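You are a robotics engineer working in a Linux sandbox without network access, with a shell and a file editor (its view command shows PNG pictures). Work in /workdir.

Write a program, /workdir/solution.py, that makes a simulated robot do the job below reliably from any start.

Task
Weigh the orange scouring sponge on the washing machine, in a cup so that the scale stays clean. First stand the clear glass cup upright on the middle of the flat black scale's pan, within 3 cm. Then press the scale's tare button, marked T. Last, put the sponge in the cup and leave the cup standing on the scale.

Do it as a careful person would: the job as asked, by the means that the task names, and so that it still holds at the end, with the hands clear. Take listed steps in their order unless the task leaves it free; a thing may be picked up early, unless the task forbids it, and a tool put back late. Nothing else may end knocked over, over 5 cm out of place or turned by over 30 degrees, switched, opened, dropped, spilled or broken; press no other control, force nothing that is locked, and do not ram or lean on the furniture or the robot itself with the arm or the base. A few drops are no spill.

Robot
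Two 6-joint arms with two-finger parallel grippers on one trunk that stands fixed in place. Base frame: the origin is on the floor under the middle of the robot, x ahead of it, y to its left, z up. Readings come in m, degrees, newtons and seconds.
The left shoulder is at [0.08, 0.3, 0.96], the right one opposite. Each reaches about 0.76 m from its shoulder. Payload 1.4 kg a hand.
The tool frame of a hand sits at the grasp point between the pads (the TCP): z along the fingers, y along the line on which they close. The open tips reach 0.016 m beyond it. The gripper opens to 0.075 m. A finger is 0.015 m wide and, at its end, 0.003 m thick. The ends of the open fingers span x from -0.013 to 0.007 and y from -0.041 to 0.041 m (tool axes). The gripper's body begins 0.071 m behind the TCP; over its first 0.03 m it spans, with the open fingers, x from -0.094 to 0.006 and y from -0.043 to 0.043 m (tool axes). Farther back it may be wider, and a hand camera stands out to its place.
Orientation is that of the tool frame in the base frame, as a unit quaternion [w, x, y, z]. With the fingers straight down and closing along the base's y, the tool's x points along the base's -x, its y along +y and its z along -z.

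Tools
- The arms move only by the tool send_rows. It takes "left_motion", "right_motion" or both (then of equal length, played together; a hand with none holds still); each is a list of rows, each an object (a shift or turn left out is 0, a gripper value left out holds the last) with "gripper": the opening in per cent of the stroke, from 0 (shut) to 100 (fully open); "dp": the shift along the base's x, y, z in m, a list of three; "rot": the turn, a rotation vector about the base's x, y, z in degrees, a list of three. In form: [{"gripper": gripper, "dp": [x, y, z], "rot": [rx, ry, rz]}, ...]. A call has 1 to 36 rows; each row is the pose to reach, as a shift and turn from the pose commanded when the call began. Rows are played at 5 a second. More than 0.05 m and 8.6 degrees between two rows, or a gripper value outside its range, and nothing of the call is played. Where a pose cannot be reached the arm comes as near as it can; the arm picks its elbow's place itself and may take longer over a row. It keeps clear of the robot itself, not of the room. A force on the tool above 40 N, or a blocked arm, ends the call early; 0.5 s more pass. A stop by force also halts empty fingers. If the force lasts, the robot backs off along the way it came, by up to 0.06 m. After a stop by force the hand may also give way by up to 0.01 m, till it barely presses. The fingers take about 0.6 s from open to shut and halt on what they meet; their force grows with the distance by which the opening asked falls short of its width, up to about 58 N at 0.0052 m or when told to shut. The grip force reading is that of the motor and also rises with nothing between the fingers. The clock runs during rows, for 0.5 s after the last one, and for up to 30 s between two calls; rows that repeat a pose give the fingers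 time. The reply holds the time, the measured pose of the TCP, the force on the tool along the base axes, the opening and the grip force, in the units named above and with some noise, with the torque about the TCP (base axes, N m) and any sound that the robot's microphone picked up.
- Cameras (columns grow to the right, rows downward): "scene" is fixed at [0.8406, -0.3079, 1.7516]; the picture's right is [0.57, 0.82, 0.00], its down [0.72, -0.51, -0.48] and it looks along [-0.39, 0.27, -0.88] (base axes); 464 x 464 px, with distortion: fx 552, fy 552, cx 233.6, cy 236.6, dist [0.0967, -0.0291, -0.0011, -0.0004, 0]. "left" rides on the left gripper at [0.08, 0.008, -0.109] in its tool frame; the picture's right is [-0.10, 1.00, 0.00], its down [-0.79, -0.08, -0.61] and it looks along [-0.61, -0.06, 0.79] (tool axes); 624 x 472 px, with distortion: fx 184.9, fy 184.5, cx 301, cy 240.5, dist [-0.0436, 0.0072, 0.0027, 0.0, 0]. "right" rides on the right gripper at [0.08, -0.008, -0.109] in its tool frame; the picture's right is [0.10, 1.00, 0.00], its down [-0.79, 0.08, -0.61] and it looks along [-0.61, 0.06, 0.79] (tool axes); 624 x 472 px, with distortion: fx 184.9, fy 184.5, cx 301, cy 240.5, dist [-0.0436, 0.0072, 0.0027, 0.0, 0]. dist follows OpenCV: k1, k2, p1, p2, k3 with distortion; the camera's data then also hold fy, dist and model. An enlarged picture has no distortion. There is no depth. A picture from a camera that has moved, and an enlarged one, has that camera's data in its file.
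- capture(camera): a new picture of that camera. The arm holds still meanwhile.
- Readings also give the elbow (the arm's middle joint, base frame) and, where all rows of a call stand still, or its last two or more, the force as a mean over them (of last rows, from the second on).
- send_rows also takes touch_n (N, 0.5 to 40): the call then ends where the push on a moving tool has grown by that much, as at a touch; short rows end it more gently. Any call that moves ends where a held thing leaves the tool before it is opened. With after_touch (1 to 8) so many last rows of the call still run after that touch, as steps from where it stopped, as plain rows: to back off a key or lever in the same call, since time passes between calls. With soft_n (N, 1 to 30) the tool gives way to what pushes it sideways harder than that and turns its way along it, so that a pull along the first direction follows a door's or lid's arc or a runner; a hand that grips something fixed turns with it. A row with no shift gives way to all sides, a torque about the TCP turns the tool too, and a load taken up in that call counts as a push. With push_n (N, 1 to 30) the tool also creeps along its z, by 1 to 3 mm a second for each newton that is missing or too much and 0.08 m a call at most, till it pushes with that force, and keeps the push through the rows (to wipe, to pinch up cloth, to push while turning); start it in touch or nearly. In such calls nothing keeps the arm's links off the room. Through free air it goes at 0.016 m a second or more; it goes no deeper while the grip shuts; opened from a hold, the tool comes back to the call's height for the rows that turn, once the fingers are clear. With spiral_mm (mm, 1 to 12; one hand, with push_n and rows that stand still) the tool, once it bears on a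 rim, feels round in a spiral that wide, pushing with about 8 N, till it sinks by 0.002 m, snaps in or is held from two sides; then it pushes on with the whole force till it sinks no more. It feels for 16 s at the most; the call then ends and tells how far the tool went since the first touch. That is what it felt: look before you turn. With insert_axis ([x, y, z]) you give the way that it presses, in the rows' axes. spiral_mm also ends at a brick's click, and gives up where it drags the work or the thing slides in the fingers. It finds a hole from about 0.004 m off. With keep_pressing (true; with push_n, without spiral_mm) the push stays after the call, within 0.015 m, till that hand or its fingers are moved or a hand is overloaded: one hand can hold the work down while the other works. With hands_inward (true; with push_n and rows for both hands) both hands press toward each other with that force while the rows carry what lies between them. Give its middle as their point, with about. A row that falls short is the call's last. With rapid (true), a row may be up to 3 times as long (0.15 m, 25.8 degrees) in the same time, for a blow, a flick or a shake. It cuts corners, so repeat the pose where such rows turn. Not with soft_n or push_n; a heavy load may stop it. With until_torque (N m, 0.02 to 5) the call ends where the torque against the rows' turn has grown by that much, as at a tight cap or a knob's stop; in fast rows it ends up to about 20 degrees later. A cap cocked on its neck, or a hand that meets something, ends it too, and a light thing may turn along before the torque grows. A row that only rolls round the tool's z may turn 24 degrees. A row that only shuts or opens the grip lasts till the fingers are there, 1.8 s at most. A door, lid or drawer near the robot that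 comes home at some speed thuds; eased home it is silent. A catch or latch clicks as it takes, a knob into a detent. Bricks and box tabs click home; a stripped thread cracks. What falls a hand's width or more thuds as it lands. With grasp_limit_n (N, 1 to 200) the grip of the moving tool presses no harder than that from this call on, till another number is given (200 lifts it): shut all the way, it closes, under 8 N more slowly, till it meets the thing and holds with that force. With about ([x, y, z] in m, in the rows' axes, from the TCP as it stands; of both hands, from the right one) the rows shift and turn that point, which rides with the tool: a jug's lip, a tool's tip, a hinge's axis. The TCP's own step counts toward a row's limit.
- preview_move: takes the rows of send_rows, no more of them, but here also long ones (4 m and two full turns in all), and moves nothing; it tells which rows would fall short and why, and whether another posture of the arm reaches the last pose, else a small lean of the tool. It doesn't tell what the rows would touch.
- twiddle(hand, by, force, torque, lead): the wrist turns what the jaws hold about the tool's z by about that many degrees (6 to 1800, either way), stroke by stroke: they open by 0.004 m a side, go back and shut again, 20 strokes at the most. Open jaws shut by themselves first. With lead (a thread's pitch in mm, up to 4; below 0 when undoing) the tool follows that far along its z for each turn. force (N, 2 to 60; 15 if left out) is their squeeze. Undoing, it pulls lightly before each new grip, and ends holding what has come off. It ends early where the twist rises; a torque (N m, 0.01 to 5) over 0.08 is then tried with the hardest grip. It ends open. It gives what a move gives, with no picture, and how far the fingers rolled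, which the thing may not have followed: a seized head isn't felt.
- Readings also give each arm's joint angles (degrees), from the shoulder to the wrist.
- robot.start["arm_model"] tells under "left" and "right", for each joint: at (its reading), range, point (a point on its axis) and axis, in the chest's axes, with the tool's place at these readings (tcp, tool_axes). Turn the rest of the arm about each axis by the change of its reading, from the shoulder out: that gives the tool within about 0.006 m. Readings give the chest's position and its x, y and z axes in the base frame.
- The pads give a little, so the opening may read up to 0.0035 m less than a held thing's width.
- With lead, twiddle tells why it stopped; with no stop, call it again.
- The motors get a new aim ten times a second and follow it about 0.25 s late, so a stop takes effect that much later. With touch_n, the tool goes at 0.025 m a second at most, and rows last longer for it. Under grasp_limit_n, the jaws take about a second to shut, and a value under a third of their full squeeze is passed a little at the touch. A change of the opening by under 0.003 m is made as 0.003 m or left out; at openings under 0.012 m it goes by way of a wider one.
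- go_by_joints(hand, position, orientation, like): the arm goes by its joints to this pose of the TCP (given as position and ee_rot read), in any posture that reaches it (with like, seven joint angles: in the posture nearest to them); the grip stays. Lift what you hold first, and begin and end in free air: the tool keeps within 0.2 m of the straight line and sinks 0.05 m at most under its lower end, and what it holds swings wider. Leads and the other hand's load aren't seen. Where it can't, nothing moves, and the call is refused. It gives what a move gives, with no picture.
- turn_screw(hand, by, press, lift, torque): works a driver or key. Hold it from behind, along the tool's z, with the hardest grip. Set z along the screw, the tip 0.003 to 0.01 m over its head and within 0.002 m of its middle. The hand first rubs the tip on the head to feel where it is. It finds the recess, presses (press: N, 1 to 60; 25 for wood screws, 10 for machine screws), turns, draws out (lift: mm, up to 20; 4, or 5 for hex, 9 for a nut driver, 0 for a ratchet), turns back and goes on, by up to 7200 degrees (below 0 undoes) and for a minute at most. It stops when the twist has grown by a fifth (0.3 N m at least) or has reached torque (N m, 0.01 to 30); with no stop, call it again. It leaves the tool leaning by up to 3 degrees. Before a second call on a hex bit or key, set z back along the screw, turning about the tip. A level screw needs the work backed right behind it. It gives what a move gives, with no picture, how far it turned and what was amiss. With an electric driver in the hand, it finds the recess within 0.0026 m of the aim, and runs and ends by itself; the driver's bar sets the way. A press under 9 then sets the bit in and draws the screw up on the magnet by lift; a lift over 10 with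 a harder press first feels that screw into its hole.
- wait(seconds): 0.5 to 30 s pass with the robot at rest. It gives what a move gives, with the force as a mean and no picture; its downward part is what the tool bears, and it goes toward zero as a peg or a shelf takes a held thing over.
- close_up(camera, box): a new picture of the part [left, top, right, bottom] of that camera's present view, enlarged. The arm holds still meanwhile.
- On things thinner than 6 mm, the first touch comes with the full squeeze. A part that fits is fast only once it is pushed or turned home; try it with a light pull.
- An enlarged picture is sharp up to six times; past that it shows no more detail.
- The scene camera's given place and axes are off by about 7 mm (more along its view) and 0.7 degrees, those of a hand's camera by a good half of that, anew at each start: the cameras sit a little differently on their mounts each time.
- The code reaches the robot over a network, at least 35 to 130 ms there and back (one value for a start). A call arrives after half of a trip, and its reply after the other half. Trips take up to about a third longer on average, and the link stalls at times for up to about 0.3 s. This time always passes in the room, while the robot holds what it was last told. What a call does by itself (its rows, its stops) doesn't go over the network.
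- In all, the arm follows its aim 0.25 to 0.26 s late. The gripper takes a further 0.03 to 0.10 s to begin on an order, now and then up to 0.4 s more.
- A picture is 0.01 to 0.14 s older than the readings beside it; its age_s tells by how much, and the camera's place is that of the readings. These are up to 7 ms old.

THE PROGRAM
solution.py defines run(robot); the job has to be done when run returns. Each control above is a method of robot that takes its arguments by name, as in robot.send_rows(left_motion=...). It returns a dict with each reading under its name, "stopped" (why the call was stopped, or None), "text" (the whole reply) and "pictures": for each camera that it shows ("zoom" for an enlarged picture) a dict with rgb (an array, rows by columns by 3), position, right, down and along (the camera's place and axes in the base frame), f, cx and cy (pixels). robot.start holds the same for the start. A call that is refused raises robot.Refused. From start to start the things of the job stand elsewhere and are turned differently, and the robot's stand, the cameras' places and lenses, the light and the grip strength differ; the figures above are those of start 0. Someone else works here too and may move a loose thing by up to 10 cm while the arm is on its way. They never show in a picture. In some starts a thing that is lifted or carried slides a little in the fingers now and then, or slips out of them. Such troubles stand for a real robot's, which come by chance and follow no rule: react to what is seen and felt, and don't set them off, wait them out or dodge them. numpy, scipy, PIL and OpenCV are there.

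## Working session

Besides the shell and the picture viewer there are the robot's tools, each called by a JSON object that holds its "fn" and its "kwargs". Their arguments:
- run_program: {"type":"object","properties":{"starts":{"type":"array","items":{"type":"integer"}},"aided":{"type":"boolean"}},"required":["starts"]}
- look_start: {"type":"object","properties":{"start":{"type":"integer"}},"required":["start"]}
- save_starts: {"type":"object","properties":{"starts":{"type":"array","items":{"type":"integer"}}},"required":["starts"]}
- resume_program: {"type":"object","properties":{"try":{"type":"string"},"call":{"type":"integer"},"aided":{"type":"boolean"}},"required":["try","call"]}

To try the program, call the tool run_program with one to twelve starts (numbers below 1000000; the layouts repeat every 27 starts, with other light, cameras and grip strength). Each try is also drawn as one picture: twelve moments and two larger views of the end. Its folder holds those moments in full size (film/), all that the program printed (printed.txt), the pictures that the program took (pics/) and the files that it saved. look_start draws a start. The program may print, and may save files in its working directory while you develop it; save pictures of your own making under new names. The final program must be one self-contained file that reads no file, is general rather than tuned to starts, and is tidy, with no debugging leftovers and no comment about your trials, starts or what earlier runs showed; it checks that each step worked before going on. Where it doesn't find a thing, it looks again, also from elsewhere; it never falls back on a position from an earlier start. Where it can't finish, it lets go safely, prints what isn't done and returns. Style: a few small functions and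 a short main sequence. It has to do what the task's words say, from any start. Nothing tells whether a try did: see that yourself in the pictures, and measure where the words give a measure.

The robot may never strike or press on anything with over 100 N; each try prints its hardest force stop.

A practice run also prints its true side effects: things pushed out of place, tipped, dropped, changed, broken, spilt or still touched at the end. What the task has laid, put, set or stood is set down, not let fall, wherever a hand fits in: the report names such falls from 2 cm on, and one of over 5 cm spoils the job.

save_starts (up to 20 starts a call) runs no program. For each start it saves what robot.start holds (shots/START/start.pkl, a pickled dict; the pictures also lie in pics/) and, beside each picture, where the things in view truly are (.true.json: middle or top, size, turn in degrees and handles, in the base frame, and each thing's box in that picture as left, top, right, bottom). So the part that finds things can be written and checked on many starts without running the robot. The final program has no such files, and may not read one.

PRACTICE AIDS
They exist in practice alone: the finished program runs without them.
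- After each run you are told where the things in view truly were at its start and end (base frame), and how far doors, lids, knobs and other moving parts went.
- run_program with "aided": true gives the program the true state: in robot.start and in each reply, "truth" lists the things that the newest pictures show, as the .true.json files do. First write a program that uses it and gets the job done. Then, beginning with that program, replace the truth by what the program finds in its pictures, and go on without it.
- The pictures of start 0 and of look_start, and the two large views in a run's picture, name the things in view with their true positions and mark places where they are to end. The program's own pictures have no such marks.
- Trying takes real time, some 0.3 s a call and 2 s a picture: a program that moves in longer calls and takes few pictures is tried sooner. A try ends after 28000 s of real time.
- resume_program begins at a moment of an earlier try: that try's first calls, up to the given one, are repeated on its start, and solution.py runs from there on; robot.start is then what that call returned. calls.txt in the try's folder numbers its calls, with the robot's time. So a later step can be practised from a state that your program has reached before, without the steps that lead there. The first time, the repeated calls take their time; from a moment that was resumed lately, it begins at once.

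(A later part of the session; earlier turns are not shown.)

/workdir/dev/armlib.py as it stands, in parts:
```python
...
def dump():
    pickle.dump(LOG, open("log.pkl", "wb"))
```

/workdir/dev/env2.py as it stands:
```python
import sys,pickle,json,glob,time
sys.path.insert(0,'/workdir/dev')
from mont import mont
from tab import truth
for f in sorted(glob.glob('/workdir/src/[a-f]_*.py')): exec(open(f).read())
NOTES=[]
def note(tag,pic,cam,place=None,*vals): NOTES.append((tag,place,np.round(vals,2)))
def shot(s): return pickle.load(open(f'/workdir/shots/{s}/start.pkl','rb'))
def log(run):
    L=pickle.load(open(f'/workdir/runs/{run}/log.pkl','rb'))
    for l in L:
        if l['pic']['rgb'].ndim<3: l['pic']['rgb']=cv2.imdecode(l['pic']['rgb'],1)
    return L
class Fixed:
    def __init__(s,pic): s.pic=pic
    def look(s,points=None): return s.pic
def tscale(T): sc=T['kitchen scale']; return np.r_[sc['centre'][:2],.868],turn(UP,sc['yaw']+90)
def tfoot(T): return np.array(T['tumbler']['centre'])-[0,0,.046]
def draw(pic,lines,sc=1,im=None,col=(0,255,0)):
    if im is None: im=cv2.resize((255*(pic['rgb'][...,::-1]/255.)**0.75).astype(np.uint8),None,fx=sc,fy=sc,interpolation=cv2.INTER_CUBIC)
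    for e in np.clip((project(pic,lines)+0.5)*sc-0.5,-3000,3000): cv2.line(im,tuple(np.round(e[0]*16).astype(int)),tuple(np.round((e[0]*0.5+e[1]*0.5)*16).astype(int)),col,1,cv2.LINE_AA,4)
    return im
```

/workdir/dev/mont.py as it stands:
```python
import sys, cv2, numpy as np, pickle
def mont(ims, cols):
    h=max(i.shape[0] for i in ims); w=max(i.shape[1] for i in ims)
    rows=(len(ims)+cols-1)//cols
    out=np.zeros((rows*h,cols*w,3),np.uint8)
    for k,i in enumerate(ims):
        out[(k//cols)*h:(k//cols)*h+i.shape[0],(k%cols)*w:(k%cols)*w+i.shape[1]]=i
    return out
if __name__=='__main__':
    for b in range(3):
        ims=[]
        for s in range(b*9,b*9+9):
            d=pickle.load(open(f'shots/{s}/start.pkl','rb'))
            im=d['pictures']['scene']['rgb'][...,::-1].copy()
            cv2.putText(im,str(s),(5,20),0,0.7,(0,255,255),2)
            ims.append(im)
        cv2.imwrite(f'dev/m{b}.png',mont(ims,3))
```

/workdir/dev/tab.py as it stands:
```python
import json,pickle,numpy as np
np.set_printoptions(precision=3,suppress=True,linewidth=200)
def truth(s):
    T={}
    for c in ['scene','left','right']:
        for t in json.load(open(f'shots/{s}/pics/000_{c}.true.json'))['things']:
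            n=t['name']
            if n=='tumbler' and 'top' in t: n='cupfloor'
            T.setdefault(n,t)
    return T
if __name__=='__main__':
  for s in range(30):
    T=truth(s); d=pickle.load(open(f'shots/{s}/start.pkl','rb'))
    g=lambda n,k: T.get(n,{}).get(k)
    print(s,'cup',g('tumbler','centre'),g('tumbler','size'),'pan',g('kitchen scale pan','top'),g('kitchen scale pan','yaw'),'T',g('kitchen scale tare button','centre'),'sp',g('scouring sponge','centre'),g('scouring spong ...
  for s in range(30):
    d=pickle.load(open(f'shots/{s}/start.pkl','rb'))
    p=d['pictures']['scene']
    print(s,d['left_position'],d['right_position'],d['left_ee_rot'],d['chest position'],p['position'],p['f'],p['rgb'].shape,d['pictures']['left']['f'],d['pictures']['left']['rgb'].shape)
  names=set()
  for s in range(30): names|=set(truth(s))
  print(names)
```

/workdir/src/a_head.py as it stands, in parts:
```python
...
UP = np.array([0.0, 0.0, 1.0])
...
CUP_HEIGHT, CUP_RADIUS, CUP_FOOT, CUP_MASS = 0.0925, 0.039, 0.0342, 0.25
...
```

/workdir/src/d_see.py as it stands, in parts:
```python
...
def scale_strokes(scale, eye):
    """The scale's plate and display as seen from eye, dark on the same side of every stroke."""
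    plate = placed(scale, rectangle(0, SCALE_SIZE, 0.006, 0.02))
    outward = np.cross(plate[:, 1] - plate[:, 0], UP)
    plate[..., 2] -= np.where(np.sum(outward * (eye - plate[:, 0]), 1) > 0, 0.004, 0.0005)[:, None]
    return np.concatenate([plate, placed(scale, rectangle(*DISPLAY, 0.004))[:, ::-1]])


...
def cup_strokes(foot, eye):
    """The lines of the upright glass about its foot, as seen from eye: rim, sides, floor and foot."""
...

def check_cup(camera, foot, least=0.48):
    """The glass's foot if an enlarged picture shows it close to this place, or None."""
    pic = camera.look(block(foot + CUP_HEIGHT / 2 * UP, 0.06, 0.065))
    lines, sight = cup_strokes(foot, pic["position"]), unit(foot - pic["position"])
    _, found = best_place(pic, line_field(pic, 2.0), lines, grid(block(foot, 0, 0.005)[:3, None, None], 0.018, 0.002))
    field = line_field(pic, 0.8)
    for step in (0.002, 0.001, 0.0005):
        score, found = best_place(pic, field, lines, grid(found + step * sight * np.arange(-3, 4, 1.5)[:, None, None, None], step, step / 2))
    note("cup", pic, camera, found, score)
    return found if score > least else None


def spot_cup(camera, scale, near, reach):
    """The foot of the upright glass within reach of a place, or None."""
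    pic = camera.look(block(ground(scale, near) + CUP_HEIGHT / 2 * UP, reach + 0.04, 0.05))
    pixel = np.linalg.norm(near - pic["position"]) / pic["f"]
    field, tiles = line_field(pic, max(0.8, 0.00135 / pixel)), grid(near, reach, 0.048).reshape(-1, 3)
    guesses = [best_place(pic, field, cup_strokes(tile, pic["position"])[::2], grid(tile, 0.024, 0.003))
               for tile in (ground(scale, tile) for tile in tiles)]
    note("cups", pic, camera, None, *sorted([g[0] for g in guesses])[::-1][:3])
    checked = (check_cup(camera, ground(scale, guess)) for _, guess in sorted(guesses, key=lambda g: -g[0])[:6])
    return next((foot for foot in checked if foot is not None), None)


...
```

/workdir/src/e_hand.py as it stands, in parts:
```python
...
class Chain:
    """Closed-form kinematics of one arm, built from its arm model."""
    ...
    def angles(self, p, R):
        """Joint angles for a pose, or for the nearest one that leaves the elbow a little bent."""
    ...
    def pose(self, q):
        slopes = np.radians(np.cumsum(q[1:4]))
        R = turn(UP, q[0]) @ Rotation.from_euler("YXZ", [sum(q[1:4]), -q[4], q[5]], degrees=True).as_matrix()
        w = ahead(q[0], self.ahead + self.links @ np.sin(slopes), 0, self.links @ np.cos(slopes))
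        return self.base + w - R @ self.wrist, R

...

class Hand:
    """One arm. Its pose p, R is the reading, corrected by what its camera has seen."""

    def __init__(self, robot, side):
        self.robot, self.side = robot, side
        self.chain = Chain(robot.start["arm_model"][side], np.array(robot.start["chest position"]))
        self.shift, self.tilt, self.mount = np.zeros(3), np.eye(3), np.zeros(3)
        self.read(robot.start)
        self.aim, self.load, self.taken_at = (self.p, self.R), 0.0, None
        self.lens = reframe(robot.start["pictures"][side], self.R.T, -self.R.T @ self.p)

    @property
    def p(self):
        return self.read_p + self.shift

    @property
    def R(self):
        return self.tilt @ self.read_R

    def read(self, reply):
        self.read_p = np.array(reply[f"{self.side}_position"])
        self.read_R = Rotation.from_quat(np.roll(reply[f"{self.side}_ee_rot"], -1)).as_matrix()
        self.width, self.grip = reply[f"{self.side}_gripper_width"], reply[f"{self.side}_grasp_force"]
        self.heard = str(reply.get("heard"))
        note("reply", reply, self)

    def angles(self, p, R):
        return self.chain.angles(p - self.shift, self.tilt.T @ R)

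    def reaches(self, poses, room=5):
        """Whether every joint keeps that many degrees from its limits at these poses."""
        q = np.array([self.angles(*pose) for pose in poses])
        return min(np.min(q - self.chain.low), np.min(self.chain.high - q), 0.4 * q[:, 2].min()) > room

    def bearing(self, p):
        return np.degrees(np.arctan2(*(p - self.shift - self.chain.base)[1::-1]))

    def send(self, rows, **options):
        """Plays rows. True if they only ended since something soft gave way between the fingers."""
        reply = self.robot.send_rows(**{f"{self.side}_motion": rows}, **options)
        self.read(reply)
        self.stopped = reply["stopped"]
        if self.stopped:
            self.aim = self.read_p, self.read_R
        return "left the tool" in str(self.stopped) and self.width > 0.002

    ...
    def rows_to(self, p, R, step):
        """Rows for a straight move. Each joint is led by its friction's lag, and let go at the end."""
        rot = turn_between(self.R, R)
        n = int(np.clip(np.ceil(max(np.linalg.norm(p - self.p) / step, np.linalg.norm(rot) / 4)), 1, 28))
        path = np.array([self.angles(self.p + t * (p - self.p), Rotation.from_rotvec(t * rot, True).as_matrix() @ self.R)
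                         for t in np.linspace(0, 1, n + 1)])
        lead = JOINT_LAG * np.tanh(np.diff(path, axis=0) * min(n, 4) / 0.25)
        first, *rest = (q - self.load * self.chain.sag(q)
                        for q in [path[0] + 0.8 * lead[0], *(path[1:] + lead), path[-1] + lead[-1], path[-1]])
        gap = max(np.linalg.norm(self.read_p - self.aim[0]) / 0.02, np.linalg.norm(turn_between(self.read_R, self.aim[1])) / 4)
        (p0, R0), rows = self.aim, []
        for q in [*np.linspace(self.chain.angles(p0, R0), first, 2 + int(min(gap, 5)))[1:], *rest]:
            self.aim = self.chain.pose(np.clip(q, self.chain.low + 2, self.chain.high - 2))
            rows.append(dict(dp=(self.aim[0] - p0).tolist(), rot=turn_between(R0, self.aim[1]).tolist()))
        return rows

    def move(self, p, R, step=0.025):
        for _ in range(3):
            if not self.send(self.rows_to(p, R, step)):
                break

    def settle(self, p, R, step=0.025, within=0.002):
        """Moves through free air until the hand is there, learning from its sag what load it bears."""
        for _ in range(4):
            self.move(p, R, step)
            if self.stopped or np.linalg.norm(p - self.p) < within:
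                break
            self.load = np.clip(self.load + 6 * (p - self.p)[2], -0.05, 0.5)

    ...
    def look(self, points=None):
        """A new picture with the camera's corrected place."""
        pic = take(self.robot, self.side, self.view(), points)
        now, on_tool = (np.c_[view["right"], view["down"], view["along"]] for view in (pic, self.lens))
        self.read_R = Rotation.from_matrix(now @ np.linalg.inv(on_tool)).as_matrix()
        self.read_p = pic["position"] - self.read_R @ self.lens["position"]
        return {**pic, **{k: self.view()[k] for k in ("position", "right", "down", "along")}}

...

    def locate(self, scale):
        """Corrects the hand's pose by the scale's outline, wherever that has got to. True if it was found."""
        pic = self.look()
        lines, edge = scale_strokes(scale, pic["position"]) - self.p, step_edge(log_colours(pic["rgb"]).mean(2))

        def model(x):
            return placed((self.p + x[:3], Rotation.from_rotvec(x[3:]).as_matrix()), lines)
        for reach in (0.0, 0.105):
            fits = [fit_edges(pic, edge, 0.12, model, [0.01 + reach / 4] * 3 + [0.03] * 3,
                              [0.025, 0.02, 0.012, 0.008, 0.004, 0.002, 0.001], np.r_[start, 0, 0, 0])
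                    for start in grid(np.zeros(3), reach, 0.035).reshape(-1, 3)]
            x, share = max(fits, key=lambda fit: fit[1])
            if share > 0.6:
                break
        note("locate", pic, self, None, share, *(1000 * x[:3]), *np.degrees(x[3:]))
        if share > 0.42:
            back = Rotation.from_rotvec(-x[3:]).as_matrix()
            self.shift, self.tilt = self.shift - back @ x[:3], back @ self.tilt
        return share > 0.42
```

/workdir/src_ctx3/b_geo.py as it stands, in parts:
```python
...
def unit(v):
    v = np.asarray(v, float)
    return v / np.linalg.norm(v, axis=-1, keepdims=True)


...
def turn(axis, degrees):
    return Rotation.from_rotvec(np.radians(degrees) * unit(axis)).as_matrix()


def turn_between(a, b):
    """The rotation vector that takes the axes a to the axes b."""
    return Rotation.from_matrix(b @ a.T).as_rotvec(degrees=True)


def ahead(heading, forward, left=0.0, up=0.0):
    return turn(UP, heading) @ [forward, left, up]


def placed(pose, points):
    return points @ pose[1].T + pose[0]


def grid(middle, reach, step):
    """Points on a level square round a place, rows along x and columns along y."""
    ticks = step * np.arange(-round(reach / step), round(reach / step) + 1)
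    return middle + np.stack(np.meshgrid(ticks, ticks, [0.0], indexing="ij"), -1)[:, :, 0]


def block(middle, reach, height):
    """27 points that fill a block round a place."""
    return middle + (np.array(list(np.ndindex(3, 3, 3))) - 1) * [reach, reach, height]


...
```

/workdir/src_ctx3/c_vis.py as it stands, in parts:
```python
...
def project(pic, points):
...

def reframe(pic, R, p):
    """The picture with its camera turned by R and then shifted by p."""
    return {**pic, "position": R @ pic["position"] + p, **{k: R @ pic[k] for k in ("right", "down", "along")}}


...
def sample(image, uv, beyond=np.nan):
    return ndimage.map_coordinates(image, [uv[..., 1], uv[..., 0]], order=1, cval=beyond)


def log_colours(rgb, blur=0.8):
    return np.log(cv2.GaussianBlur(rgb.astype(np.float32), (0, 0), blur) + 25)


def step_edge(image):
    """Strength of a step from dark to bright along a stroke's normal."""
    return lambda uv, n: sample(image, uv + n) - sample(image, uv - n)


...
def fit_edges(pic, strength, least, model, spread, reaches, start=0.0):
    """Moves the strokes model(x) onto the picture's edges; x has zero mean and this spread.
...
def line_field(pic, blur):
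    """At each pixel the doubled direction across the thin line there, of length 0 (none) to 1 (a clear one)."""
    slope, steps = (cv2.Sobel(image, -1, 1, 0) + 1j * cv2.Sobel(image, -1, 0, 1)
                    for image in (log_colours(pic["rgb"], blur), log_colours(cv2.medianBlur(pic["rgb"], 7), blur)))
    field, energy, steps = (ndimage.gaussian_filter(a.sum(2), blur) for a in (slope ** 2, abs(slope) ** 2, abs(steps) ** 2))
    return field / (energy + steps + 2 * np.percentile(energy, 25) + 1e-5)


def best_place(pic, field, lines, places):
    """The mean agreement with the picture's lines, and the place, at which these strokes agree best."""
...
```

```bash
cd /workdir && cat > dev/cal3.py <<'E'
exec(open('dev/env2.py').read())
from scipy.optimize import least_squares
HOME=np.array([0,7.9,104.6,67.3,0,0.])
def rv(x): return Rotation.from_rotvec(x).as_matrix()
def fit(L,d,p,R):
    pic=d['pic']
    if pic['rgb'].ndim<3: pic['rgb']=cv2.imdecode(pic['rgb'],1)
    dR=R@d['R'].T; pic=reframe(pic,dR,p-dR@d['p'])
    lines=scale_strokes(L['scale'],pic['position'])-p; edge=step_edge(log_colours(pic['rgb']).mean(2))
    x,hit=max((fit_edges(pic,edge,0.12,lambda x:placed((p+x[:3],rv(x[3:])),lines),[0.015]*3+[0.03]*3,r) for r in ([0.025,0.02,0.012,0.008,0.004,0.002,0.001],[0.012,0.008,0.004,0.002,0.001])),key=lambda f:f[1])
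    back=rv(-x[3:]); return p-back@x[:3],back@R,hit
ALL={}
for run in sys.argv[1:]:
    L=pickle.load(open(f'runs/{run}/log.pkl','rb')); ch=Chain(L['model'],np.array([0,0,.96])); D=L['data']
    d=D[0]; p,R,hit=fit(L,d,d['p'],d['R']); p,R,hit=fit(L,d,p,R)
    hp,hR=ch.pose(HOME); off=ch.angles(hp,hR@d['R'].T@R)-HOME
    mp,mR=ch.pose(ch.angles(d['p'],d['R'])+off); shift,tilt=p-mp,R@mR.T
    print(run,round(hit,2),'off',off.round(1),'shift',(1000*shift).round(),turn_between(np.eye(3),tilt).round(1))
    c_shift,c_tilt=p-d['p'],R@d['R'].T; obs=[]
    for d in D:
        q=ch.angles(d['p'],d['R']); mp,mR=ch.pose(q+off); mp,mR=mp+shift,tilt@mR
        p,R,hit=fit(L,d,mp,mR)
        if hit<.55: continue
        A=turn(UP,q[0]).T; obs.append(dict(q=q,p=d['p'],R=d['R'],tp=p,tR=R,hit=hit,const=1000*A@(p-d['p']-c_shift),null=1000*A@(p-mp),rc=A@turn_between(c_tilt@d['R'],R),rn=A@turn_between(mR,R)))
    if run.startswith('026_start1'):
      for o in sorted(obs,key=lambda o:sum(o['q'][1:4])): print('  pitch',round(180-sum(o['q'][1:4])),o['q'][1:3].round(),'const',o['const'].round(),o['rc'].round(1),'null',o['null'].round(),o['rn'].round(1),round(o['hit'],2))
    print('  n',len(obs),'rms',*[(k,np.sqrt(np.mean([o[k]**2 for o in obs],0)).round(1).tolist()) for k in ('const','null','rc','rn')])
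    def res(x): return np.concatenate([np.r_[(p+x[6:9]/1000-o['tp'])*1e3,3*turn_between(R,o['tR'])] for o in obs for p,R in [ch.pose(o['q']+x[:6])]]+[x*.05])
    s=least_squares(res,np.zeros(9)); print('  best',s.x.round(1),'res',s.fun[:-9].reshape(-1,6).std(0).round(1),'home err',(1000*(ch.pose(HOME+s.x[:6])[0]-hp)).round())
    ALL[run]=(ch,obs)
pickle.dump({k:v[1] for k,v in ALL.items()},open('dev/obs.pkl','wb'))
E
python3 dev/cal3.py 026_start1 026_start14 026_start26 026_start17 012_start3 012_start18 | cut -c1-170
```

```text
026_start1 0.43 off [ -2.9 -11.6  11.3 -12.    5.8  -5.5] shift [-49. -11. -62.] [ 1.3 -0.3  0.3]
  n 0 rms ('const', nan) ('null', nan) ('rc', nan) ('rn', nan)
  best [0. 0. 0. 0. 0. 0. 0. 0. 0.] res [nan nan nan nan nan nan] home err [0. 0. 0.]
026_start14 0.98 off [-1.8  2.7 -2.5  2.7  2.2  1.7] shift [ 0. 11.  8.] [ 0.8 -0.2  0.2]
  pitch 81 [ 14. 110.] const [14. -5. -9.] [-1.4 -0.7  3.8] null [ 2. -3. -6.] [-0.3 -0.5  1.2] 0.67
  pitch 78 [-14. 122.] const [ 9.  1. -7.] [-0.6 -0.3  3.6] null [ -1.  -0. -11.] [-0.1 -0.3  1.2] 0.72
  pitch 74 [23. 95.] const [ 12.  -5. -10.] [-1.  -0.6  3.4] null [ 2. -2. -5.] [-0.2 -0.4  1.1] 0.73
  pitch 67 [ -8. 124.] const [ 8.  1. -7.] [-0.4 -0.5  2.9] null [  0.  -1. -10.] [-0.2 -0.3  1. ] 0.65
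  pitch 63 [31. 78.] const [ 9. -6. -9.] [-0.5 -0.6  2.3] null [ 2. -3. -4.] [ 0.  -0.3  0.5] 0.7
  pitch 55 [  2. 107.] const [ 7. -1. -5.] [-0.7 -0.8  2.1] null [-1. -2. -7.] [-0.3 -0.5  0.7] 0.65
  pitch 53 [37. 58.] const [ 7. -4. -8.] [-0.5 -0.9  1.9] null [ 3. -0. -3.] [-0.2 -0.5  0.6] 0.69
  pitch 45 [  4. 106.] const [ 2. -0. -2.] [0.2 0.1 1.4] null [-2. -3. -7.] [-0.1 -0.1  0.4] 0.68
  pitch 45 [38. 53.] const [ 5. -2. -4.] [0.3 0.1 1.2] null [ 3.  0. -1.] [0.2 0.  0.2] 0.86
  pitch 37 [10. 69.] const [ 3. -0.  1.] [-0.  -0.3  0.7] null [-2. -2. -2.] [ 0.1 -0.2  0.1] 0.9
  pitch 34 [48. 32.] const [ 3. -3. -3.] [-0.1 -0.5  0.4] null [ 3. -1. -0.] [-0.1 -0.3  0. ] 0.93
  pitch 27 [18. 58.] const [2. 0. 3.] [-0.1 -0.3  0. ] null [-2. -2. -1.] [-0.  -0.3 -0. ] 0.94
  pitch 26 [44. 19.] const [ 0. -0.  0.] [0. 0. 0.] null [ 0. -0.  0.] [0. 0. 0.] 0.98
  pitch 25 [57. 16.] const [-2.  0. -3.] [-0.2  0.2 -0. ] null [ 0.  2. -2.] [-0.2  0.2 -0. ] 0.87
  pitch 18 [34. 35.] const [ 1. -1.  4.] [-0.3 -0.1 -0.6] null [ 0. -2.  1.] [-0.2 -0.1 -0.3] 0.96
  pitch 15 [54. 16.] const [-2. -1.  1.] [-0.5  0.3 -0.8] null [-1. -1.  0.] [-0.3  0.1 -0.3] 0.86
  n 16 rms ('const', [6.8, 2.8, 5.7]) ('null', [1.8, 1.8, 5.0]) ('rc', [0.5, 0.5, 2.0]) ('rn', [0.2, 0.3, 0.6])
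  best [-1.2  0.6 -1.5  3.7  2.8  2.3  6.3  1.3 -3.7] res [1.1 1.1 1.6 0.4 0.5 0.6] home err [-7.  5.  6.]
026_start26 0.78 off [ 1.2  2.5 -2.4  2.6 -1.5 -0.8] shift [-1. -8.  5.] [-0.4 -0.1 -0.1]
  n 15 rms ('const', [6.3, 2.0, 7.8]) ('null', [3.3, 2.8, 7.8]) ('rc', [0.5, 0.4, 1.0]) ('rn', [0.3, 0.4, 0.5])
  best [  0.    0.2  -1.9   4.8  -1.2  -1.8   7.7   3.9 -10.1] res [1.6 2.6 1.6 1.  1.  1.6] home err [-9. -5. 10.]
026_start17 0.83 off [-0.3  0.8 -0.8  0.8 -0.2  2.3] shift [-3. -0.  3.] [0.1 0.  0. ]
  pitch 77 [-29. 130.] const [ 2.  0. -5.] [ 1.4 -0.6  2.4] null [-1. -0. -6.] [-0.1 -0.1  0.8] 0.65
  pitch 64 [-22. 129.] const [ 6.  2. -3.] [ 0.7 -0.5  1.5] null [ 4.  2. -4.] [-0.3  0.5  0.3] 0.67
  pitch 64 [21. 94.] const [-1. -2. -3.] [1.7 1.1 1.7] null [-2. -1. -2.] [0.3 0.6 0.6] 0.63
  pitch 56 [-18. 120.] const [ 5.  1. -5.] [ 0.9 -0.6  1.6] null [ 3.  1. -7.] [-0.   0.   0.8] 0.79
  pitch 54 [30. 73.] const [ 1. -1. -3.] [1.5 0.7 1.4] null [-0.  0. -1.] [0.3 0.4 0.6] 0.62
  pitch 48 [-10. 102.] const [-0.  1. -3.] [0.9 0.1 0.9] null [-1.  1. -4.] [-0.1  0.2  0.3] 0.83
  pitch 43 [39. 55.] const [ 1. -1. -3.] [ 1.  -0.4  0.8] null [ 1. -0. -1.] [0.3 0.1 0.3] 0.64
  pitch 37 [-3. 84.] const [-1.  2. -2.] [ 0.5 -0.4  0.6] null [-2.  2. -3.] [-0.1 -0.1  0.3] 0.82
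  pitch 35 [48. 37.] const [ 1. -1. -2.] [1.  0.3 0.5] null [ 2.  0. -0.] [0.4 0.2 0.3] 0.72
  pitch 27 [ 2. 93.] const [-1.  1. -0.] [0.  0.4 0.5] null [-1.  0. -1.] [-0.3  0.3  0.4] 0.78
  pitch 24 [57. 17.] const [ 2.  0. -2.] [ 0.3  0.2 -0.1] null [ 3.  1. -0.] [ 0.1  0.3 -0.1] 0.81
  pitch 20 [31. 40.] const [-0.  0. -0.] [-0. -0. -0.] null [-0.  0. -0.] [-0. -0. -0.] 0.83
  pitch 17 [12. 77.] const [ 0. -0.  0.] [-0.2 -0.2 -0.2] null [-1. -0. -1.] [-0.1  0.  -0.1] 0.69
  pitch 15 [51. 25.] const [ 1. -0. -1.] [-0.4  0.2 -0.3] null [ 2. -0. -0.] [-0.2  0.1 -0.3] 0.69
  n 14 rms ('const', [2.2, 1.2, 2.9]) ('null', [1.9, 0.9, 3.0]) ('rc', [0.9, 0.5, 1.1]) ('rn', [0.2, 0.3, 0.4])
  best [-0.4 -0.   0.2  0.9  0.3  2.2  1.3  1.2  0.6] res [1.2 1.4 0.9 0.8 0.7 0.8] home err [-5.  1.  0.]
012_start3 0.94 off [ 0.5  0.3 -0.3  0.3 -0.2 -2.1] shift [-3. -1.  2.] [-0.2  0.1 -0.1]
  n 24 rms ('const', [0.5, 0.8, 0.9]) ('null', [0.7, 0.8, 0.9]) ('rc', [0.4, 0.5, 0.3]) ('rn', [0.2, 0.1, 0.1])
  best [-0.  -0.3  0.2  0.5 -0.2 -2.5 -0.3  2.6  1.7] res [0.5 0.8 0.5 0.5 0.2 0.3] home err [-3. -2.  1.]
012_start18 0.73 off [ 0.  -3.6  3.4 -3.7 -0.5  1.5] shift [-5.  4. -3.] [-0.9 -0.1 -0. ]
  n 24 rms ('const', [1.6, 1.7, 2.1]) ('null', [0.9, 1.8, 2.4]) ('rc', [0.5, 0.5, 0.1]) ('rn', [0.1, 0.2, 0.1])
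  best [  0.3  -0.1  -0.2  -3.2  -1.2   1.2 -17.5  -0.    2.2] res [0.6 1.  0.6 0.2 0.4 0.3] home err [15. -1. -1.]
numpy/_core/fromnumeric.py:3860: RuntimeWarning: Mean of empty slice.
  return _methods._mean(a, axis=axis, dtype=dtype,
numpy/_core/_methods.py:144: RuntimeWarning: invalid value encountered in scalar divide
  ret = ret.dtype.type(ret / rcount)
numpy/_core/_methods.py:222: RuntimeWarning: Degrees of freedom <= 0 for slice
  ret = _var(a, axis=axis, dtype=dtype, out=out, ddof=ddof,
numpy/_core/_methods.py:180: RuntimeWarning: invalid value encountered in divide
  arrmean = um.true_divide(arrmean, div, out=arrmean,
numpy/_core/_methods.py:211: RuntimeWarning: invalid value encountered in divide
  ret = um.true_divide(
```

```bash
cd /workdir && python3 - <<'E'
s=open('dev/cal3.py').read()
s=s.replace("d=D[0]; p,R,hit=fit(L,d,d['p'],d['R']);","d=D[0]; p,R,hit=max((fit(L,d,d['p']+o,d['R']) for o in grid(np.zeros(3),.015,.015).reshape(-1,3)),key=lambda f:f[2]);")
s=s.replace("hp,hR=ch.pose(HOME); off=ch.angles(hp,hR@d['R'].T@R)-HOME","hp,hR=ch.pose(HOME); w=d['p']+d['R']@ch.wrist; off=ch.angles(w-R@ch.wrist,R)-ch.angles(d['p'],d['R']); off=np.r_[0,0,0,off[1:4].sum(),off[4:]]; off=off+off[3]*np.array([0,0,-K,K,0,0])")
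s=s.replace("ALL={}","ALL={}; K=float(sys.argv.pop(1))").replace("if run.startswith('026_start1')","if run=='026_start1'")
open('dev/cal3.py','w').write(s)
E
python3 dev/cal3.py 0 026_start1 026_start14 026_start26 026_start17 012_start3 012_start18 2>&1| cut -c1-170; python3 dev/cal3.py 0.4 026_start1 026_start14 026_start26 026_start17 012_start3 012_start18 2>&1| grep rms
```

```text
026_start1 0.83 off [ 0.   0.   0.  -5.6  0.2 -1.1] shift [-11.  -6.  -1.] [ 0.  0. -0.]
  pitch 67 [ -8. 124.] const [-29.   3.  19.] [-1.2 -0.8  0. ] null [-18.   3.   6.] [-0.6 -0.9  0.6] 0.61
  pitch 55 [  2. 107.] const [-25.  11.  17.] [-0.1 -0.1  0.3] null [-18.   8.   8.] [-0.5 -0.5  0.7] 0.62
  pitch 45 [  4. 106.] const [-23.  -1.  14.] [-1.1 -1.4  0.6] null [-19.   1.   7.] [-0.2 -1.1  0.8] 0.65
  pitch 45 [41. 44.] const [-15.   3.  10.] [-0.6 -0.4 -0.2] null [-11.   3.   3.] [-0.4 -0.4 -0. ] 0.59
  pitch 37 [10. 70.] const [-21.   4.  15.] [ 0.2 -0.4  0.6] null [-19.   3.  11.] [ 0.1 -0.6  0.7] 0.82
  pitch 35 [47. 32.] const [-6.  1.  4.] [-0.3  0.3  0. ] null [-5.  1.  0.] [-0.2  0.1  0.1] 0.65
  pitch 27 [18. 58.] const [-20.   3.  11.] [ 0.5 -0.5  0.6] null [-19.   2.  10.] [ 0.3 -0.6  0.6] 0.86
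  pitch 25 [45. 17.] const [0. 0. 0.] [-0.  0. -0.] null [0. 0. 0.] [-0.  0. -0.] 0.83
  pitch 25 [57. 15.] const [ 2.  1. -4.] [-0.2  0.2  0. ] null [ 2.  0. -4.] [-0.3  0.2 -0. ] 0.77
  pitch 17 [34. 36.] const [-10.   1.   2.] [ 0.5 -0.6  0.4] null [-11.   1.   5.] [ 0.3 -0.6  0.3] 0.86
  pitch 15 [52. 20.] const [ 1.  1. -5.] [ 0.4 -0.   0.2] null [ 0.  0. -1.] [0.  0.  0.1] 0.67
  n 11 rms ('const', [17.0, 4.0, 11.2]) ('null', [13.5, 3.0, 6.2]) ('rc', [0.6, 0.6, 0.4]) ('rn', [0.3, 0.6, 0.5])
  best [ -0.6   0.6   3.7 -10.3   0.7  -1.9 -25.    2.8  21.3] res [6.2 2.  4.  0.4 1.2 1.1] home err [ 20.  -2. -21.]
026_start14 0.98 off [0.  0.  0.  2.8 2.3 3.5] shift [ 5. -7. -2.] [-0. -0.  0.]
  n 16 rms ('const', [6.6, 2.9, 5.7]) ('null', [2.6, 2.2, 1.9]) ('rc', [0.5, 0.5, 2.0]) ('rn', [0.7, 0.2, 0.1])
  best [-1.2  0.6 -1.4  3.6  2.8  2.3  6.   1.3 -3.3] res [1.3 1.2 1.6 0.4 0.5 0.6] home err [-7.  5.  5.]
026_start26 0.78 off [ 0.   0.   0.   2.7 -1.5 -2. ] shift [ 6.  5. -2.] [-0. -0.  0.]
  n 15 rms ('const', [5.6, 2.1, 7.8]) ('null', [3.4, 2.3, 3.1]) ('rc', [0.6, 0.4, 1.1]) ('rn', [0.5, 0.4, 0.5])
  best [-0.1  0.2 -1.2  4.  -1.2 -1.8  7.1  4.2 -7.1] res [2.  3.  1.6 1.2 1.  1.3] home err [-10.  -5.   7.]
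026_start17 0.83 off [ 0.   0.   0.   0.9 -0.2  2.6] shift [ 1. -2.  1.] [0. 0. 0.]
  n 14 rms ('const', [2.2, 1.2, 2.9]) ('null', [1.6, 1.4, 1.5]) ('rc', [0.9, 0.5, 1.1]) ('rn', [0.2, 0.3, 0.4])
  best [-0.4 -0.   0.2  0.9  0.3  2.2  1.3  1.2  0.5] res [1.2 1.4 0.9 0.8 0.7 0.8] home err [-5.  1.  0.]
012_start3 0.94 off [ 0.   0.   0.   0.4 -0.1 -2.5] shift [-1.  2.  2.] [0. 0. 0.]
  n 24 rms ('const', [0.5, 0.8, 0.9]) ('null', [0.7, 0.8, 0.7]) ('rc', [0.4, 0.5, 0.3]) ('rn', [0.2, 0.1, 0.1])
  best [-0.  -0.3  0.2  0.5 -0.2 -2.5 -0.3  2.6  1.7] res [0.5 0.8 0.5 0.5 0.2 0.3] home err [-3. -2.  1.]
012_start18 0.73 off [ 0.   0.   0.  -3.7 -1.2  1. ] shift [-20.   2.   3.] [-0. -0.  0.]
  n 24 rms ('const', [1.6, 1.7, 2.1]) ('null', [0.6, 1.2, 0.7]) ('rc', [0.5, 0.5, 0.1]) ('rn', [0.1, 0.3, 0.1])
  best [  0.3  -0.1  -0.2  -3.2  -1.2   1.2 -17.5  -0.    2.2] res [0.6 1.  0.6 0.2 0.4 0.3] home err [15. -1. -1.]
  n 12 rms ('const', [19.5, 4.1, 11.8]) ('null', [11.1, 2.8, 6.5]) ('rc', [0.6, 0.6, 0.4]) ('rn', [0.4, 0.6, 0.5])
  n 16 rms ('const', [6.8, 2.8, 5.7]) ('null', [1.3, 2.0, 1.9]) ('rc', [0.6, 0.5, 2.0]) ('rn', [0.7, 0.2, 0.1])
  n 15 rms ('const', [5.6, 2.1, 7.8]) ('null', [3.0, 2.3, 3.1]) ('rc', [0.6, 0.4, 1.1]) ('rn', [0.5, 0.4, 0.5])
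  n 14 rms ('const', [2.2, 1.2, 2.9]) ('null', [1.6, 1.4, 1.6]) ('rc', [0.9, 0.5, 1.1]) ('rn', [0.2, 0.3, 0.4])
  n 24 rms ('const', [0.5, 0.8, 0.9]) ('null', [0.7, 0.8, 0.7]) ('rc', [0.4, 0.5, 0.3]) ('rn', [0.2, 0.1, 0.1])
  n 24 rms ('const', [1.6, 1.7, 2.1]) ('null', [1.2, 1.2, 0.7]) ('rc', [0.5, 0.5, 0.1]) ('rn', [0.1, 0.3, 0.1])
```

```bash
cd /workdir
python3 - <<'E'
s=open('src/e_hand.py').read()
a=s.index("class Hand:"); b=s.index("    def reaches")
s=s[:a]+'''class Hand:
    """One arm. Its pose p, R is the reading, corrected by what its camera has seen."""

    def __init__(self, robot, side):
        self.robot, self.side = robot, side
        self.chain = Chain(robot.start["arm_model"][side], np.array(robot.start["chest position"]))
        self.shift, self.offsets, self.mount = np.zeros(3), np.zeros(6), np.zeros(3)
        self.read(robot.start)
        self.aim, self.load, self.taken_at = (self.read_p, self.read_R), 0.0, None
        self.lens = reframe(robot.start["pictures"][side], self.read_R.T, -self.read_R.T @ self.read_p)

    @property
    def p(self):
        return self.chain.pose(self.chain.angles(self.read_p, self.read_R) + self.offsets)[0] + self.shift

    @property
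    def R(self):
        return self.chain.pose(self.chain.angles(self.read_p, self.read_R) + self.offsets)[1]

    def correct(self, p, R):
        """Takes this to be the true pose: a tilt is put down to the wrist, a large turn to the first joint."""
        yaw = turn_between(self.R, R)[2]
        self.offsets[0] += yaw * (abs(yaw) > 6)
        change = self.angles(self.p + (self.R - R) @ self.chain.wrist, R) - self.angles(self.p, self.R)
        self.offsets[3:] += change[1:4].sum(), change[4], change[5]
        self.shift += p - self.p

    def read(self, reply):
        self.read_p = np.array(reply[f"{self.side}_position"])
        self.read_R = Rotation.from_quat(np.roll(reply[f"{self.side}_ee_rot"], -1)).as_matrix()
        self.width, self.grip = reply[f"{self.side}_gripper_width"], reply[f"{self.side}_grasp_force"]
        self.heard = str(reply.get("heard"))
        note("reply", reply, self)

    def angles(self, p, R):
        return self.chain.angles(p - self.shift, R) - self.offsets

'''+s[b:]
s=s.replace('''        rot = turn_between(self.R, R)
        n = int(np.clip(np.ceil(max(np.linalg.norm(p - self.p) / step, np.linalg.norm(rot) / 4)), 1, 28))
        path = np.array([self.angles(self.p + t * (p - self.p), Rotation.from_rotvec(t * rot, True).as_matrix() @ self.R)
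                         for t in np.linspace(0, 1, n + 1)])
''','''        way, rot = p - self.p, turn_between(self.R, R)
        n = int(np.clip(np.ceil(max(np.linalg.norm(way) / step, np.linalg.norm(rot) / 4)), 1, 28))
        path = np.array([self.angles(p - t * way, Rotation.from_rotvec(-t * rot, True).as_matrix() @ R)
                         for t in np.linspace(1, 0, n + 1)])
''')
s=s.replace('''        for _ in range(4):
            self.move(p, R, step)
''','''        p = self.chain.pose(self.chain.angles(p - self.shift, R))[0] + self.shift
        for _ in range(4):
            self.move(p, R, step)
''')
a=s.index("    def locate")
s=s[:a]+'''    def locate(self, scale, far=0.105):
        """Corrects the hand's pose by the scale's outline, looking that far for it. True if it was found."""
        pic, p = self.look(), self.p
        lines, edge = in_view(pic, scale_strokes(scale, pic["position"])) - p, step_edge(log_colours(pic["rgb"]).mean(2))
        if len(lines) < 50:
            return False

        def model(x):
            return placed((p + x[:3], Rotation.from_rotvec(x[3:]).as_matrix()), lines)
        for reach in sorted({0.0, far}):
            spread = [0.01 + reach / 4] * 3 + [0.01 if self.offsets.any() and not reach else 0.03] * 3
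            fits = [fit_edges(pic, edge, 0.12, model, spread, [0.025, 0.02, 0.012, 0.008, 0.004, 0.002, 0.001], np.r_[start, 0, 0, 0])
                    for start in grid(np.zeros(3), reach, 0.035).reshape(-1, 3)]
            x, share = max(fits, key=lambda fit: fit[1])
            if share > 0.65:
                break
        note("locate", pic, self, None, share, len(lines), *(1000 * x[:3]), *np.degrees(x[3:]))
        if share > 0.5:
            back = Rotation.from_rotvec(-x[3:]).as_matrix()
            self.correct(p - back @ x[:3], back @ self.R)
        return share > 0.5
'''
open('src/e_hand.py','w').write(s)

s=open('src/c_vis.py').read()
s=s.replace('''def reframe(pic, R, p):''','''def in_view(pic, lines, at=0.0):
    """Those of the strokes about a place that the picture shows."""
    uv = project(pic, at + lines.mean(1))
    return lines[((uv > 4) & (uv < np.array(pic["rgb"].shape[1::-1]) - 4)).all(1)]


def reframe(pic, R, p):''')
open('src/c_vis.py','w').write(s)

s=open('src/d_see.py').read()
a=s.index("def check_cup"); b=s.index("def spot_cup")
s=s[:a]+'''def check_cup(camera, foot, least=0.48, slack=0.005):
    """The glass's foot if an enlarged picture shows it near this place, within `slack` in height, or None."""
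    pic = camera.look(block(foot + CUP_HEIGHT / 2 * UP, 0.055 + slack, 0.06 + slack))
    lines, sight = in_view(pic, cup_strokes(foot, pic["position"]), foot), unit(foot + CUP_HEIGHT / 2 * UP - pic["position"])
    if len(lines) < 40:
        return None
    levels = foot + UP * np.arange(-slack, slack + 0.001, 0.0025)[:, None, None, None]
    _, found = best_place(pic, line_field(pic, 2.0), lines, grid(levels, 0.013 + slack, 0.002))
    field = line_field(pic, 0.8)
    for step in (0.002, 0.001, 0.0005):
        score, found = best_place(pic, field, lines, grid(found + step * sight * np.arange(-3, 4, 1.5)[:, None, None, None], step, step / 2))
    note("cup", pic, camera, found, score, len(lines))
    return found if score > least else None


'''+s[b:]
open('src/d_see.py','w').write(s)
E
cat > dev/t21.py <<'E'
exec(open('/workdir/dev/env2.py').read())
for run in sys.argv[1:]:
    L=log(run); base=None
    for i,l in enumerate(L):
        if 'p' not in l or l['tag'] not in ('cup','held','into','poke','side'): continue
        cup=tfoot(l['truth']); pitch=np.degrees(np.arccos(-l['R'][2,2])); A=turn(UP,np.degrees(np.arctan2(l['R'][1,2],l['R'][0,2]))).T
        if base is None: base=l['place']-cup; base[2]=0
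        out=[]
        for slack,o in ((.005,0),(.02,0),(.02,np.array([.06,0.05,0]))):
            NOTES.clear(); t=time.time(); check_cup(Fixed(l['pic']),cup+base+o,0,slack)
            out.append((np.round(1000*A@(NOTES[-1][1]-cup-base)).astype(int).tolist(),*NOTES[-1][2].tolist()) if NOTES else None)
        print(run[9:],i,l['tag'],round(pitch),*out[:2],out[2] and out[2][1:],round(time.time()-t,1))
E
python3 dev/t21.py 021_start1 021_start3 019_start20 024_start21
```

```text
1 6 cup 43 ([1, 0, -2], 0.69, 106.0) ([1, 0, -2], 0.69, 106.0) (0.21, 106.0) 0.7
1 7 cup 55 ([1, 5, -2], 0.69, 106.0) ([1, 5, -3], 0.69, 106.0) (0.49, 106.0) 0.7
1 8 cup 55 ([12, 11, -6], 0.49, 106.0) ([12, 11, -6], 0.49, 106.0) (0.31, 106.0) 0.7
1 10 cup 44 ([-1, 9, 1], 0.6, 106.0) ([-1, 9, 1], 0.6, 106.0) (0.23, 106.0) 0.9
1 11 cup 50 ([7, 8, -2], 0.61, 106.0) ([7, 8, -2], 0.61, 106.0) (0.21, 106.0) 0.9
1 12 cup 50 ([2, 13, 4], 0.41, 106.0) ([2, 13, 4], 0.41, 106.0) (0.32, 106.0) 0.7
1 14 cup 44 ([-1, 10, 3], 0.61, 106.0) ([-1, 10, 3], 0.61, 106.0) (0.24, 106.0) 0.7
1 17 cup 45 ([-1, 10, 3], 0.61, 106.0) ([-1, 10, 3], 0.61, 106.0) (0.24, 106.0) 0.7
1 26 cup 82 ([-25, 16, -4], 0.24, 49.0) ([27, 6, -17], 0.58, 49.0) (0.2, 54.0) 0.4
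1 27 held 82 ([-13, -1, -7], 0.17, 52.0) ([26, 6, -17], 0.59, 52.0) (0.24, 58.0) 0.5
1 28 into 82 ([3, 15, 2], 0.18, 84.0) ([25, 9, -17], 0.33, 84.0) (0.14, 106.0) 0.8
1 30 cup 44 ([1, 8, 0], 0.55, 106.0) ([1, 8, 0], 0.55, 106.0) (0.21, 106.0) 1.0
1 32 poke 57 ([6, 12, -3], 0.52, 95.0) ([6, 12, -3], 0.52, 95.0) (0.22, 106.0) 0.9
1 33 poke 61 ([13, 9, -9], 0.43, 101.0) ([16, 10, -12], 0.44, 101.0) (0.2, 106.0) 0.7
1 34 poke 60 ([21, -4, 0], 0.13, 103.0) ([28, 8, -6], 0.16, 103.0) (0.1, 106.0) 0.8
1 36 cup 43 ([-1, 9, 3], 0.61, 106.0) ([-1, 9, 3], 0.61, 106.0) (0.21, 106.0) 0.8
1 39 cup 43 ([-1, 10, 2], 0.61, 106.0) ([-1, 10, 2], 0.61, 106.0) (0.23, 106.0) 0.9
3 6 cup 35 ([0, 0, 3], 0.7, 106.0) ([0, 0, 3], 0.7, 106.0) (0.3, 106.0) 0.9
3 7 cup 32 ([-1, -2, 4], 0.5, 106.0) ([-1, -2, 4], 0.5, 106.0) (0.26, 106.0) 1.0
3 9 cup 36 ([-2, 1, 5], 0.61, 106.0) ([-2, 1, 4], 0.61, 106.0) (0.24, 95.0) 0.7
3 11 cup 36 ([-1, 1, 4], 0.64, 106.0) ([-1, 1, 4], 0.64, 106.0) (0.25, 106.0) 0.8
3 12 cup 48 ([-1, -1, 6], 0.65, 106.0) ([-1, 0, 6], 0.65, 106.0) (0.25, 106.0) 0.7
3 13 cup 48 ([2, -5, 4], 0.4, 106.0) ([2, -5, 4], 0.4, 106.0) (0.24, 106.0) 1.0
3 15 cup 19 ([1, -6, 2], 0.6, 106.0) ([1, -6, 2], 0.6, 106.0) (0.12, 106.0) 0.9
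3 18 cup 20 ([2, -5, 4], 0.61, 106.0) ([2, -5, 4], 0.61, 106.0) (0.14, 106.0) 0.7
3 27 cup 63 ([4, -3, 3], 0.57, 76.0) ([4, -3, 3], 0.57, 76.0) (0.21, 106.0) 0.8
3 28 held 63 ([4, -4, 3], 0.51, 83.0) ([4, -4, 3], 0.51, 83.0) (0.21, 106.0) 0.8
3 29 into 64 ([2, -2, 5], 0.48, 99.0) ([2, -2, 5], 0.48, 99.0) (0.32, 106.0) 0.9
3 31 cup 20 ([1, -4, 4], 0.52, 106.0) ([1, -4, 4], 0.52, 106.0) (0.12, 106.0) 1.0
3 33 poke 27 ([-1, -4, 5], 0.48, 106.0) ([-1, -4, 5], 0.48, 106.0) (0.16, 106.0) 1.0
3 34 poke 31 ([1, -3, 2], 0.54, 106.0) ([1, -3, 2], 0.54, 106.0) (0.16, 106.0) 0.7
3 35 poke 27 ([3, -4, 2], 0.5, 106.0) ([3, -4, 2], 0.5, 106.0) (0.19, 106.0) 0.7
3 37 cup 19 ([5, -6, 1], 0.57, 106.0) ([5, -6, 1], 0.57, 106.0) (0.11, 106.0) 0.7
3 40 cup 20 ([4, -5, 3], 0.58, 106.0) ([4, -5, 3], 0.58, 106.0) (0.14, 106.0) 0.7
20 6 cup 44 ([3, 1, 1], 0.64, 106.0) ([3, 1, 1], 0.64, 106.0) (0.41, 106.0) 0.9
20 7 cup 63 ([1, -6, 2], 0.56, 102.0) ([1, -6, 2], 0.56, 102.0) (0.35, 106.0) 0.9
20 9 cup 44 ([1, 0, 4], 0.66, 106.0) ([1, 0, 4], 0.66, 106.0) (0.48, 106.0) 0.9
20 10 cup 62 ([1, -2, 3], 0.58, 61.0) ([1, -2, 3], 0.58, 61.0) (0.3, 106.0) 0.7
20 12 cup 44 ([1, 1, 3], 0.63, 106.0) ([1, 1, 3], 0.63, 106.0) (0.37, 106.0) 0.7
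20 14 cup 44 ([0, 1, 4], 0.62, 106.0) ([0, 1, 4], 0.62, 106.0) (0.34, 106.0) 1.0
20 15 cup 66 ([2, -2, 2], 0.54, 106.0) ([2, -2, 2], 0.54, 106.0) (0.4, 106.0) 0.7
20 17 cup 44 ([1, -1, 3], 0.64, 106.0) ([1, -1, 3], 0.64, 106.0) (0.46, 106.0) 0.7
20 18 cup 66 ([0, -5, 2], 0.64, 91.0) ([0, -5, 2], 0.64, 91.0) (0.3, 106.0) 0.8
20 20 cup 44 ([4, 3, 2], 0.63, 106.0) ([4, 3, 2], 0.63, 106.0) (0.47, 106.0) 1.0
20 21 cup 61 ([3, -3, 2], 0.62, 106.0) ([3, -3, 2], 0.62, 106.0) (0.33, 106.0) 0.9
20 23 cup 43 ([3, 4, 4], 0.61, 106.0) ([3, 4, 4], 0.61, 106.0) (0.49, 106.0) 0.7
20 24 cup 58 ([4, -2, 2], 0.57, 106.0) ([4, -2, 2], 0.57, 106.0) (0.34, 106.0) 0.7
20 26 cup 44 ([6, 9, 2], 0.61, 106.0) ([6, 9, 2], 0.61, 106.0) (0.5, 106.0) 0.7
20 27 cup 58 ([6, 0, 3], 0.61, 106.0) ([6, 0, 3], 0.61, 106.0) (0.35, 106.0) 0.8
20 28 cup 54 ([10, 3, 1], 0.48, 106.0) ([10, 3, 1], 0.48, 106.0) (0.3, 106.0) 1.0
20 30 cup 34 ([11, 4, 1], 0.62, 106.0) ([11, 4, 1], 0.62, 106.0) (0.39, 106.0) 0.9
20 33 cup 36 ([10, 5, 2], 0.65, 106.0) ([10, 5, 2], 0.65, 106.0) (0.41, 106.0) 0.7
20 40 cup 55 ([12, 4, -1], 0.63, 85.0) ([12, 4, -1], 0.63, 85.0) (0.38, 106.0) 0.8
20 41 held 55 ([11, 5, 1], 0.57, 97.0) ([11, 5, 1], 0.57, 97.0) (0.38, 106.0) 0.8
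20 42 into 56 ([11, 5, 0], 0.48, 106.0) ([11, 5, 0], 0.48, 106.0) (0.3, 106.0) 1.0
20 44 cup 36 ([9, 5, 3], 0.58, 106.0) ([9, 5, 3], 0.58, 106.0) (0.35, 106.0) 0.9
20 46 poke 41 ([10, 5, 1], 0.56, 106.0) ([10, 5, 1], 0.56, 106.0) (0.34, 106.0) 0.7
20 47 poke 42 ([11, 5, 0], 0.48, 106.0) ([11, 5, 0], 0.48, 106.0) (0.34, 106.0) 0.7
20 49 cup 34 ([9, 7, 3], 0.65, 106.0) ([9, 7, 3], 0.65, 106.0) (0.41, 106.0) 0.7
20 52 cup 40 ([10, 7, 0], 0.65, 106.0) ([10, 7, 0], 0.65, 106.0) (0.39, 106.0) 0.7
20 53 cup 40 ([7, 2, 2], 0.64, 106.0) ([7, 2, 2], 0.64, 106.0) (0.37, 106.0) 0.9
20 54 cup 37 ([8, 6, 1], 0.44, 106.0) ([8, 6, 1], 0.44, 106.0) (0.37, 106.0) 0.7
20 56 cup 32 ([11, 6, 1], 0.64, 106.0) ([11, 6, 1], 0.64, 106.0) (0.42, 106.0) 0.7
21 13 cup 44 ([-1, 0, 4], 0.61, 106.0) ([-1, 0, 4], 0.61, 106.0) (0.46, 106.0) 0.7
21 14 cup 76 ([0, -4, 5], 0.4, 106.0) ([0, -4, 5], 0.4, 106.0) (0.29, 106.0) 0.7
21 15 cup 76 ([-1, -5, 5], 0.5, 106.0) ([-1, -5, 5], 0.5, 106.0) (0.21, 106.0) 0.9
21 16 side 76 ([-2, -5, 5], 0.59, 53.0) ([4, -5, 7], 0.6, 53.0) (0.28, 51.0) 0.4
21 18 side 76 ([-3, -4, 5], 0.59, 53.0) ([4, -5, 8], 0.58, 53.0) (0.3, 51.0) 0.5
21 20 side 76 ([-3, -4, 5], 0.59, 53.0) ([3, -4, 8], 0.59, 53.0) (0.31, 51.0) 0.4
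21 22 side 75 ([-3, -4, 5], 0.59, 53.0) ([3, -4, 8], 0.61, 53.0) (0.3, 51.0) 0.5
```

```bash
cd /workdir && cat > dev/t22.py <<'E'
exec(open('/workdir/dev/env2.py').read())
rng=np.random.default_rng(0); R=[]
def parts(pic,lines,found,blur=0.8):
    ends=project(pic,found+lines); way=(ends[:,1]-ends[:,0])@[1,1j]+1e-9
    s=-(sample(line_field(pic,blur),ends.mean(-2),0)*np.conj(way/abs(way))**2).real
    m=lines.mean(1); side=m@np.cross(UP,found-pic['position'])>0; rim=m[:,2]>.09; sides=abs(lines[:,1,2]-lines[:,0,2])>1e-4
    f=lambda k:s[k].mean() if k.sum()>3 else 1
    return s.mean(),min(f(side),f(~side)),f(rim),min(f(rim&side),f(rim&~side)),min(f(sides&side),f(sides&~side))
for run in sys.argv[1:]:
    L=log(run); base=None
    for i,l in enumerate(L):
        if 'p' not in l or l['tag'] not in ('cup','held','poke'): continue
        cup=tfoot(l['truth']); pic=l['pic']
        if base is None: base=l['place']-cup; base[2]=0
        if l['p'][2]>1.015 and l['tag']=='cup' and abs(l['R'][2,2])>.65 or l['truth']['tumbler']['tilt']>1: continue
        for k in range(4):
            o=ahead(rng.uniform(0,360),rng.uniform(.05,.09)) if k else 0
            NOTES.clear(); check_cup(Fixed(pic),cup+base+o,0,.02)
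            if not NOTES: continue
            f=NOTES[-1][1]; lines=in_view(pic,cup_strokes(cup+base+o,pic['position']),cup+base+o)
            if k and np.linalg.norm(f-cup-base-o)>.036: continue
            R.append((k==0,*parts(pic,lines,f)))
R=np.array(R); np.set_printoptions(precision=2,suppress=True,linewidth=200)
for j,n in enumerate(['mean','halves','rim','rimhalves','sides']):
    print(n,'true low',np.sort(R[R[:,0]==1,j+1])[:10],'false high',np.sort(R[R[:,0]==0,j+1])[-10:])
print((R[:,0]==1).sum(),(R[:,0]==0).sum())
E
python3 dev/t22.py 021_start1 021_start3 019_start20 024_start21 024_start17 024_start26 021_start18 019_start16
```

```text
mean true low [0.36 0.38 0.4  0.4  0.41 0.41 0.41 0.42 0.44 0.44] false high [0.37 0.38 0.39 0.4  0.4  0.4  0.41 0.41 0.46 0.53]
halves true low [0.31 0.33 0.33 0.34 0.34 0.38 0.38 0.38 0.41 0.43] false high [0.31 0.33 0.35 0.36 0.39 0.39 0.39 0.4  0.44 0.51]
rim true low [0.04 0.09 0.16 0.28 0.3  0.31 0.33 0.35 0.35 0.36] false high [0.42 0.42 0.42 0.42 0.44 0.44 0.5  0.55 0.56 0.63]
rimhalves true low [0.03 0.06 0.08 0.11 0.17 0.19 0.24 0.25 0.25 0.26] false high [0.37 0.39 0.4  0.41 0.43 0.43 0.47 0.5  0.54 0.59]
sides true low [0.23 0.29 0.38 0.44 0.44 0.45 0.46 0.47 0.48 0.48] false high [0.53 0.53 0.53 0.54 0.55 0.58 0.6  0.63 0.63 0.68]
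65 89
```

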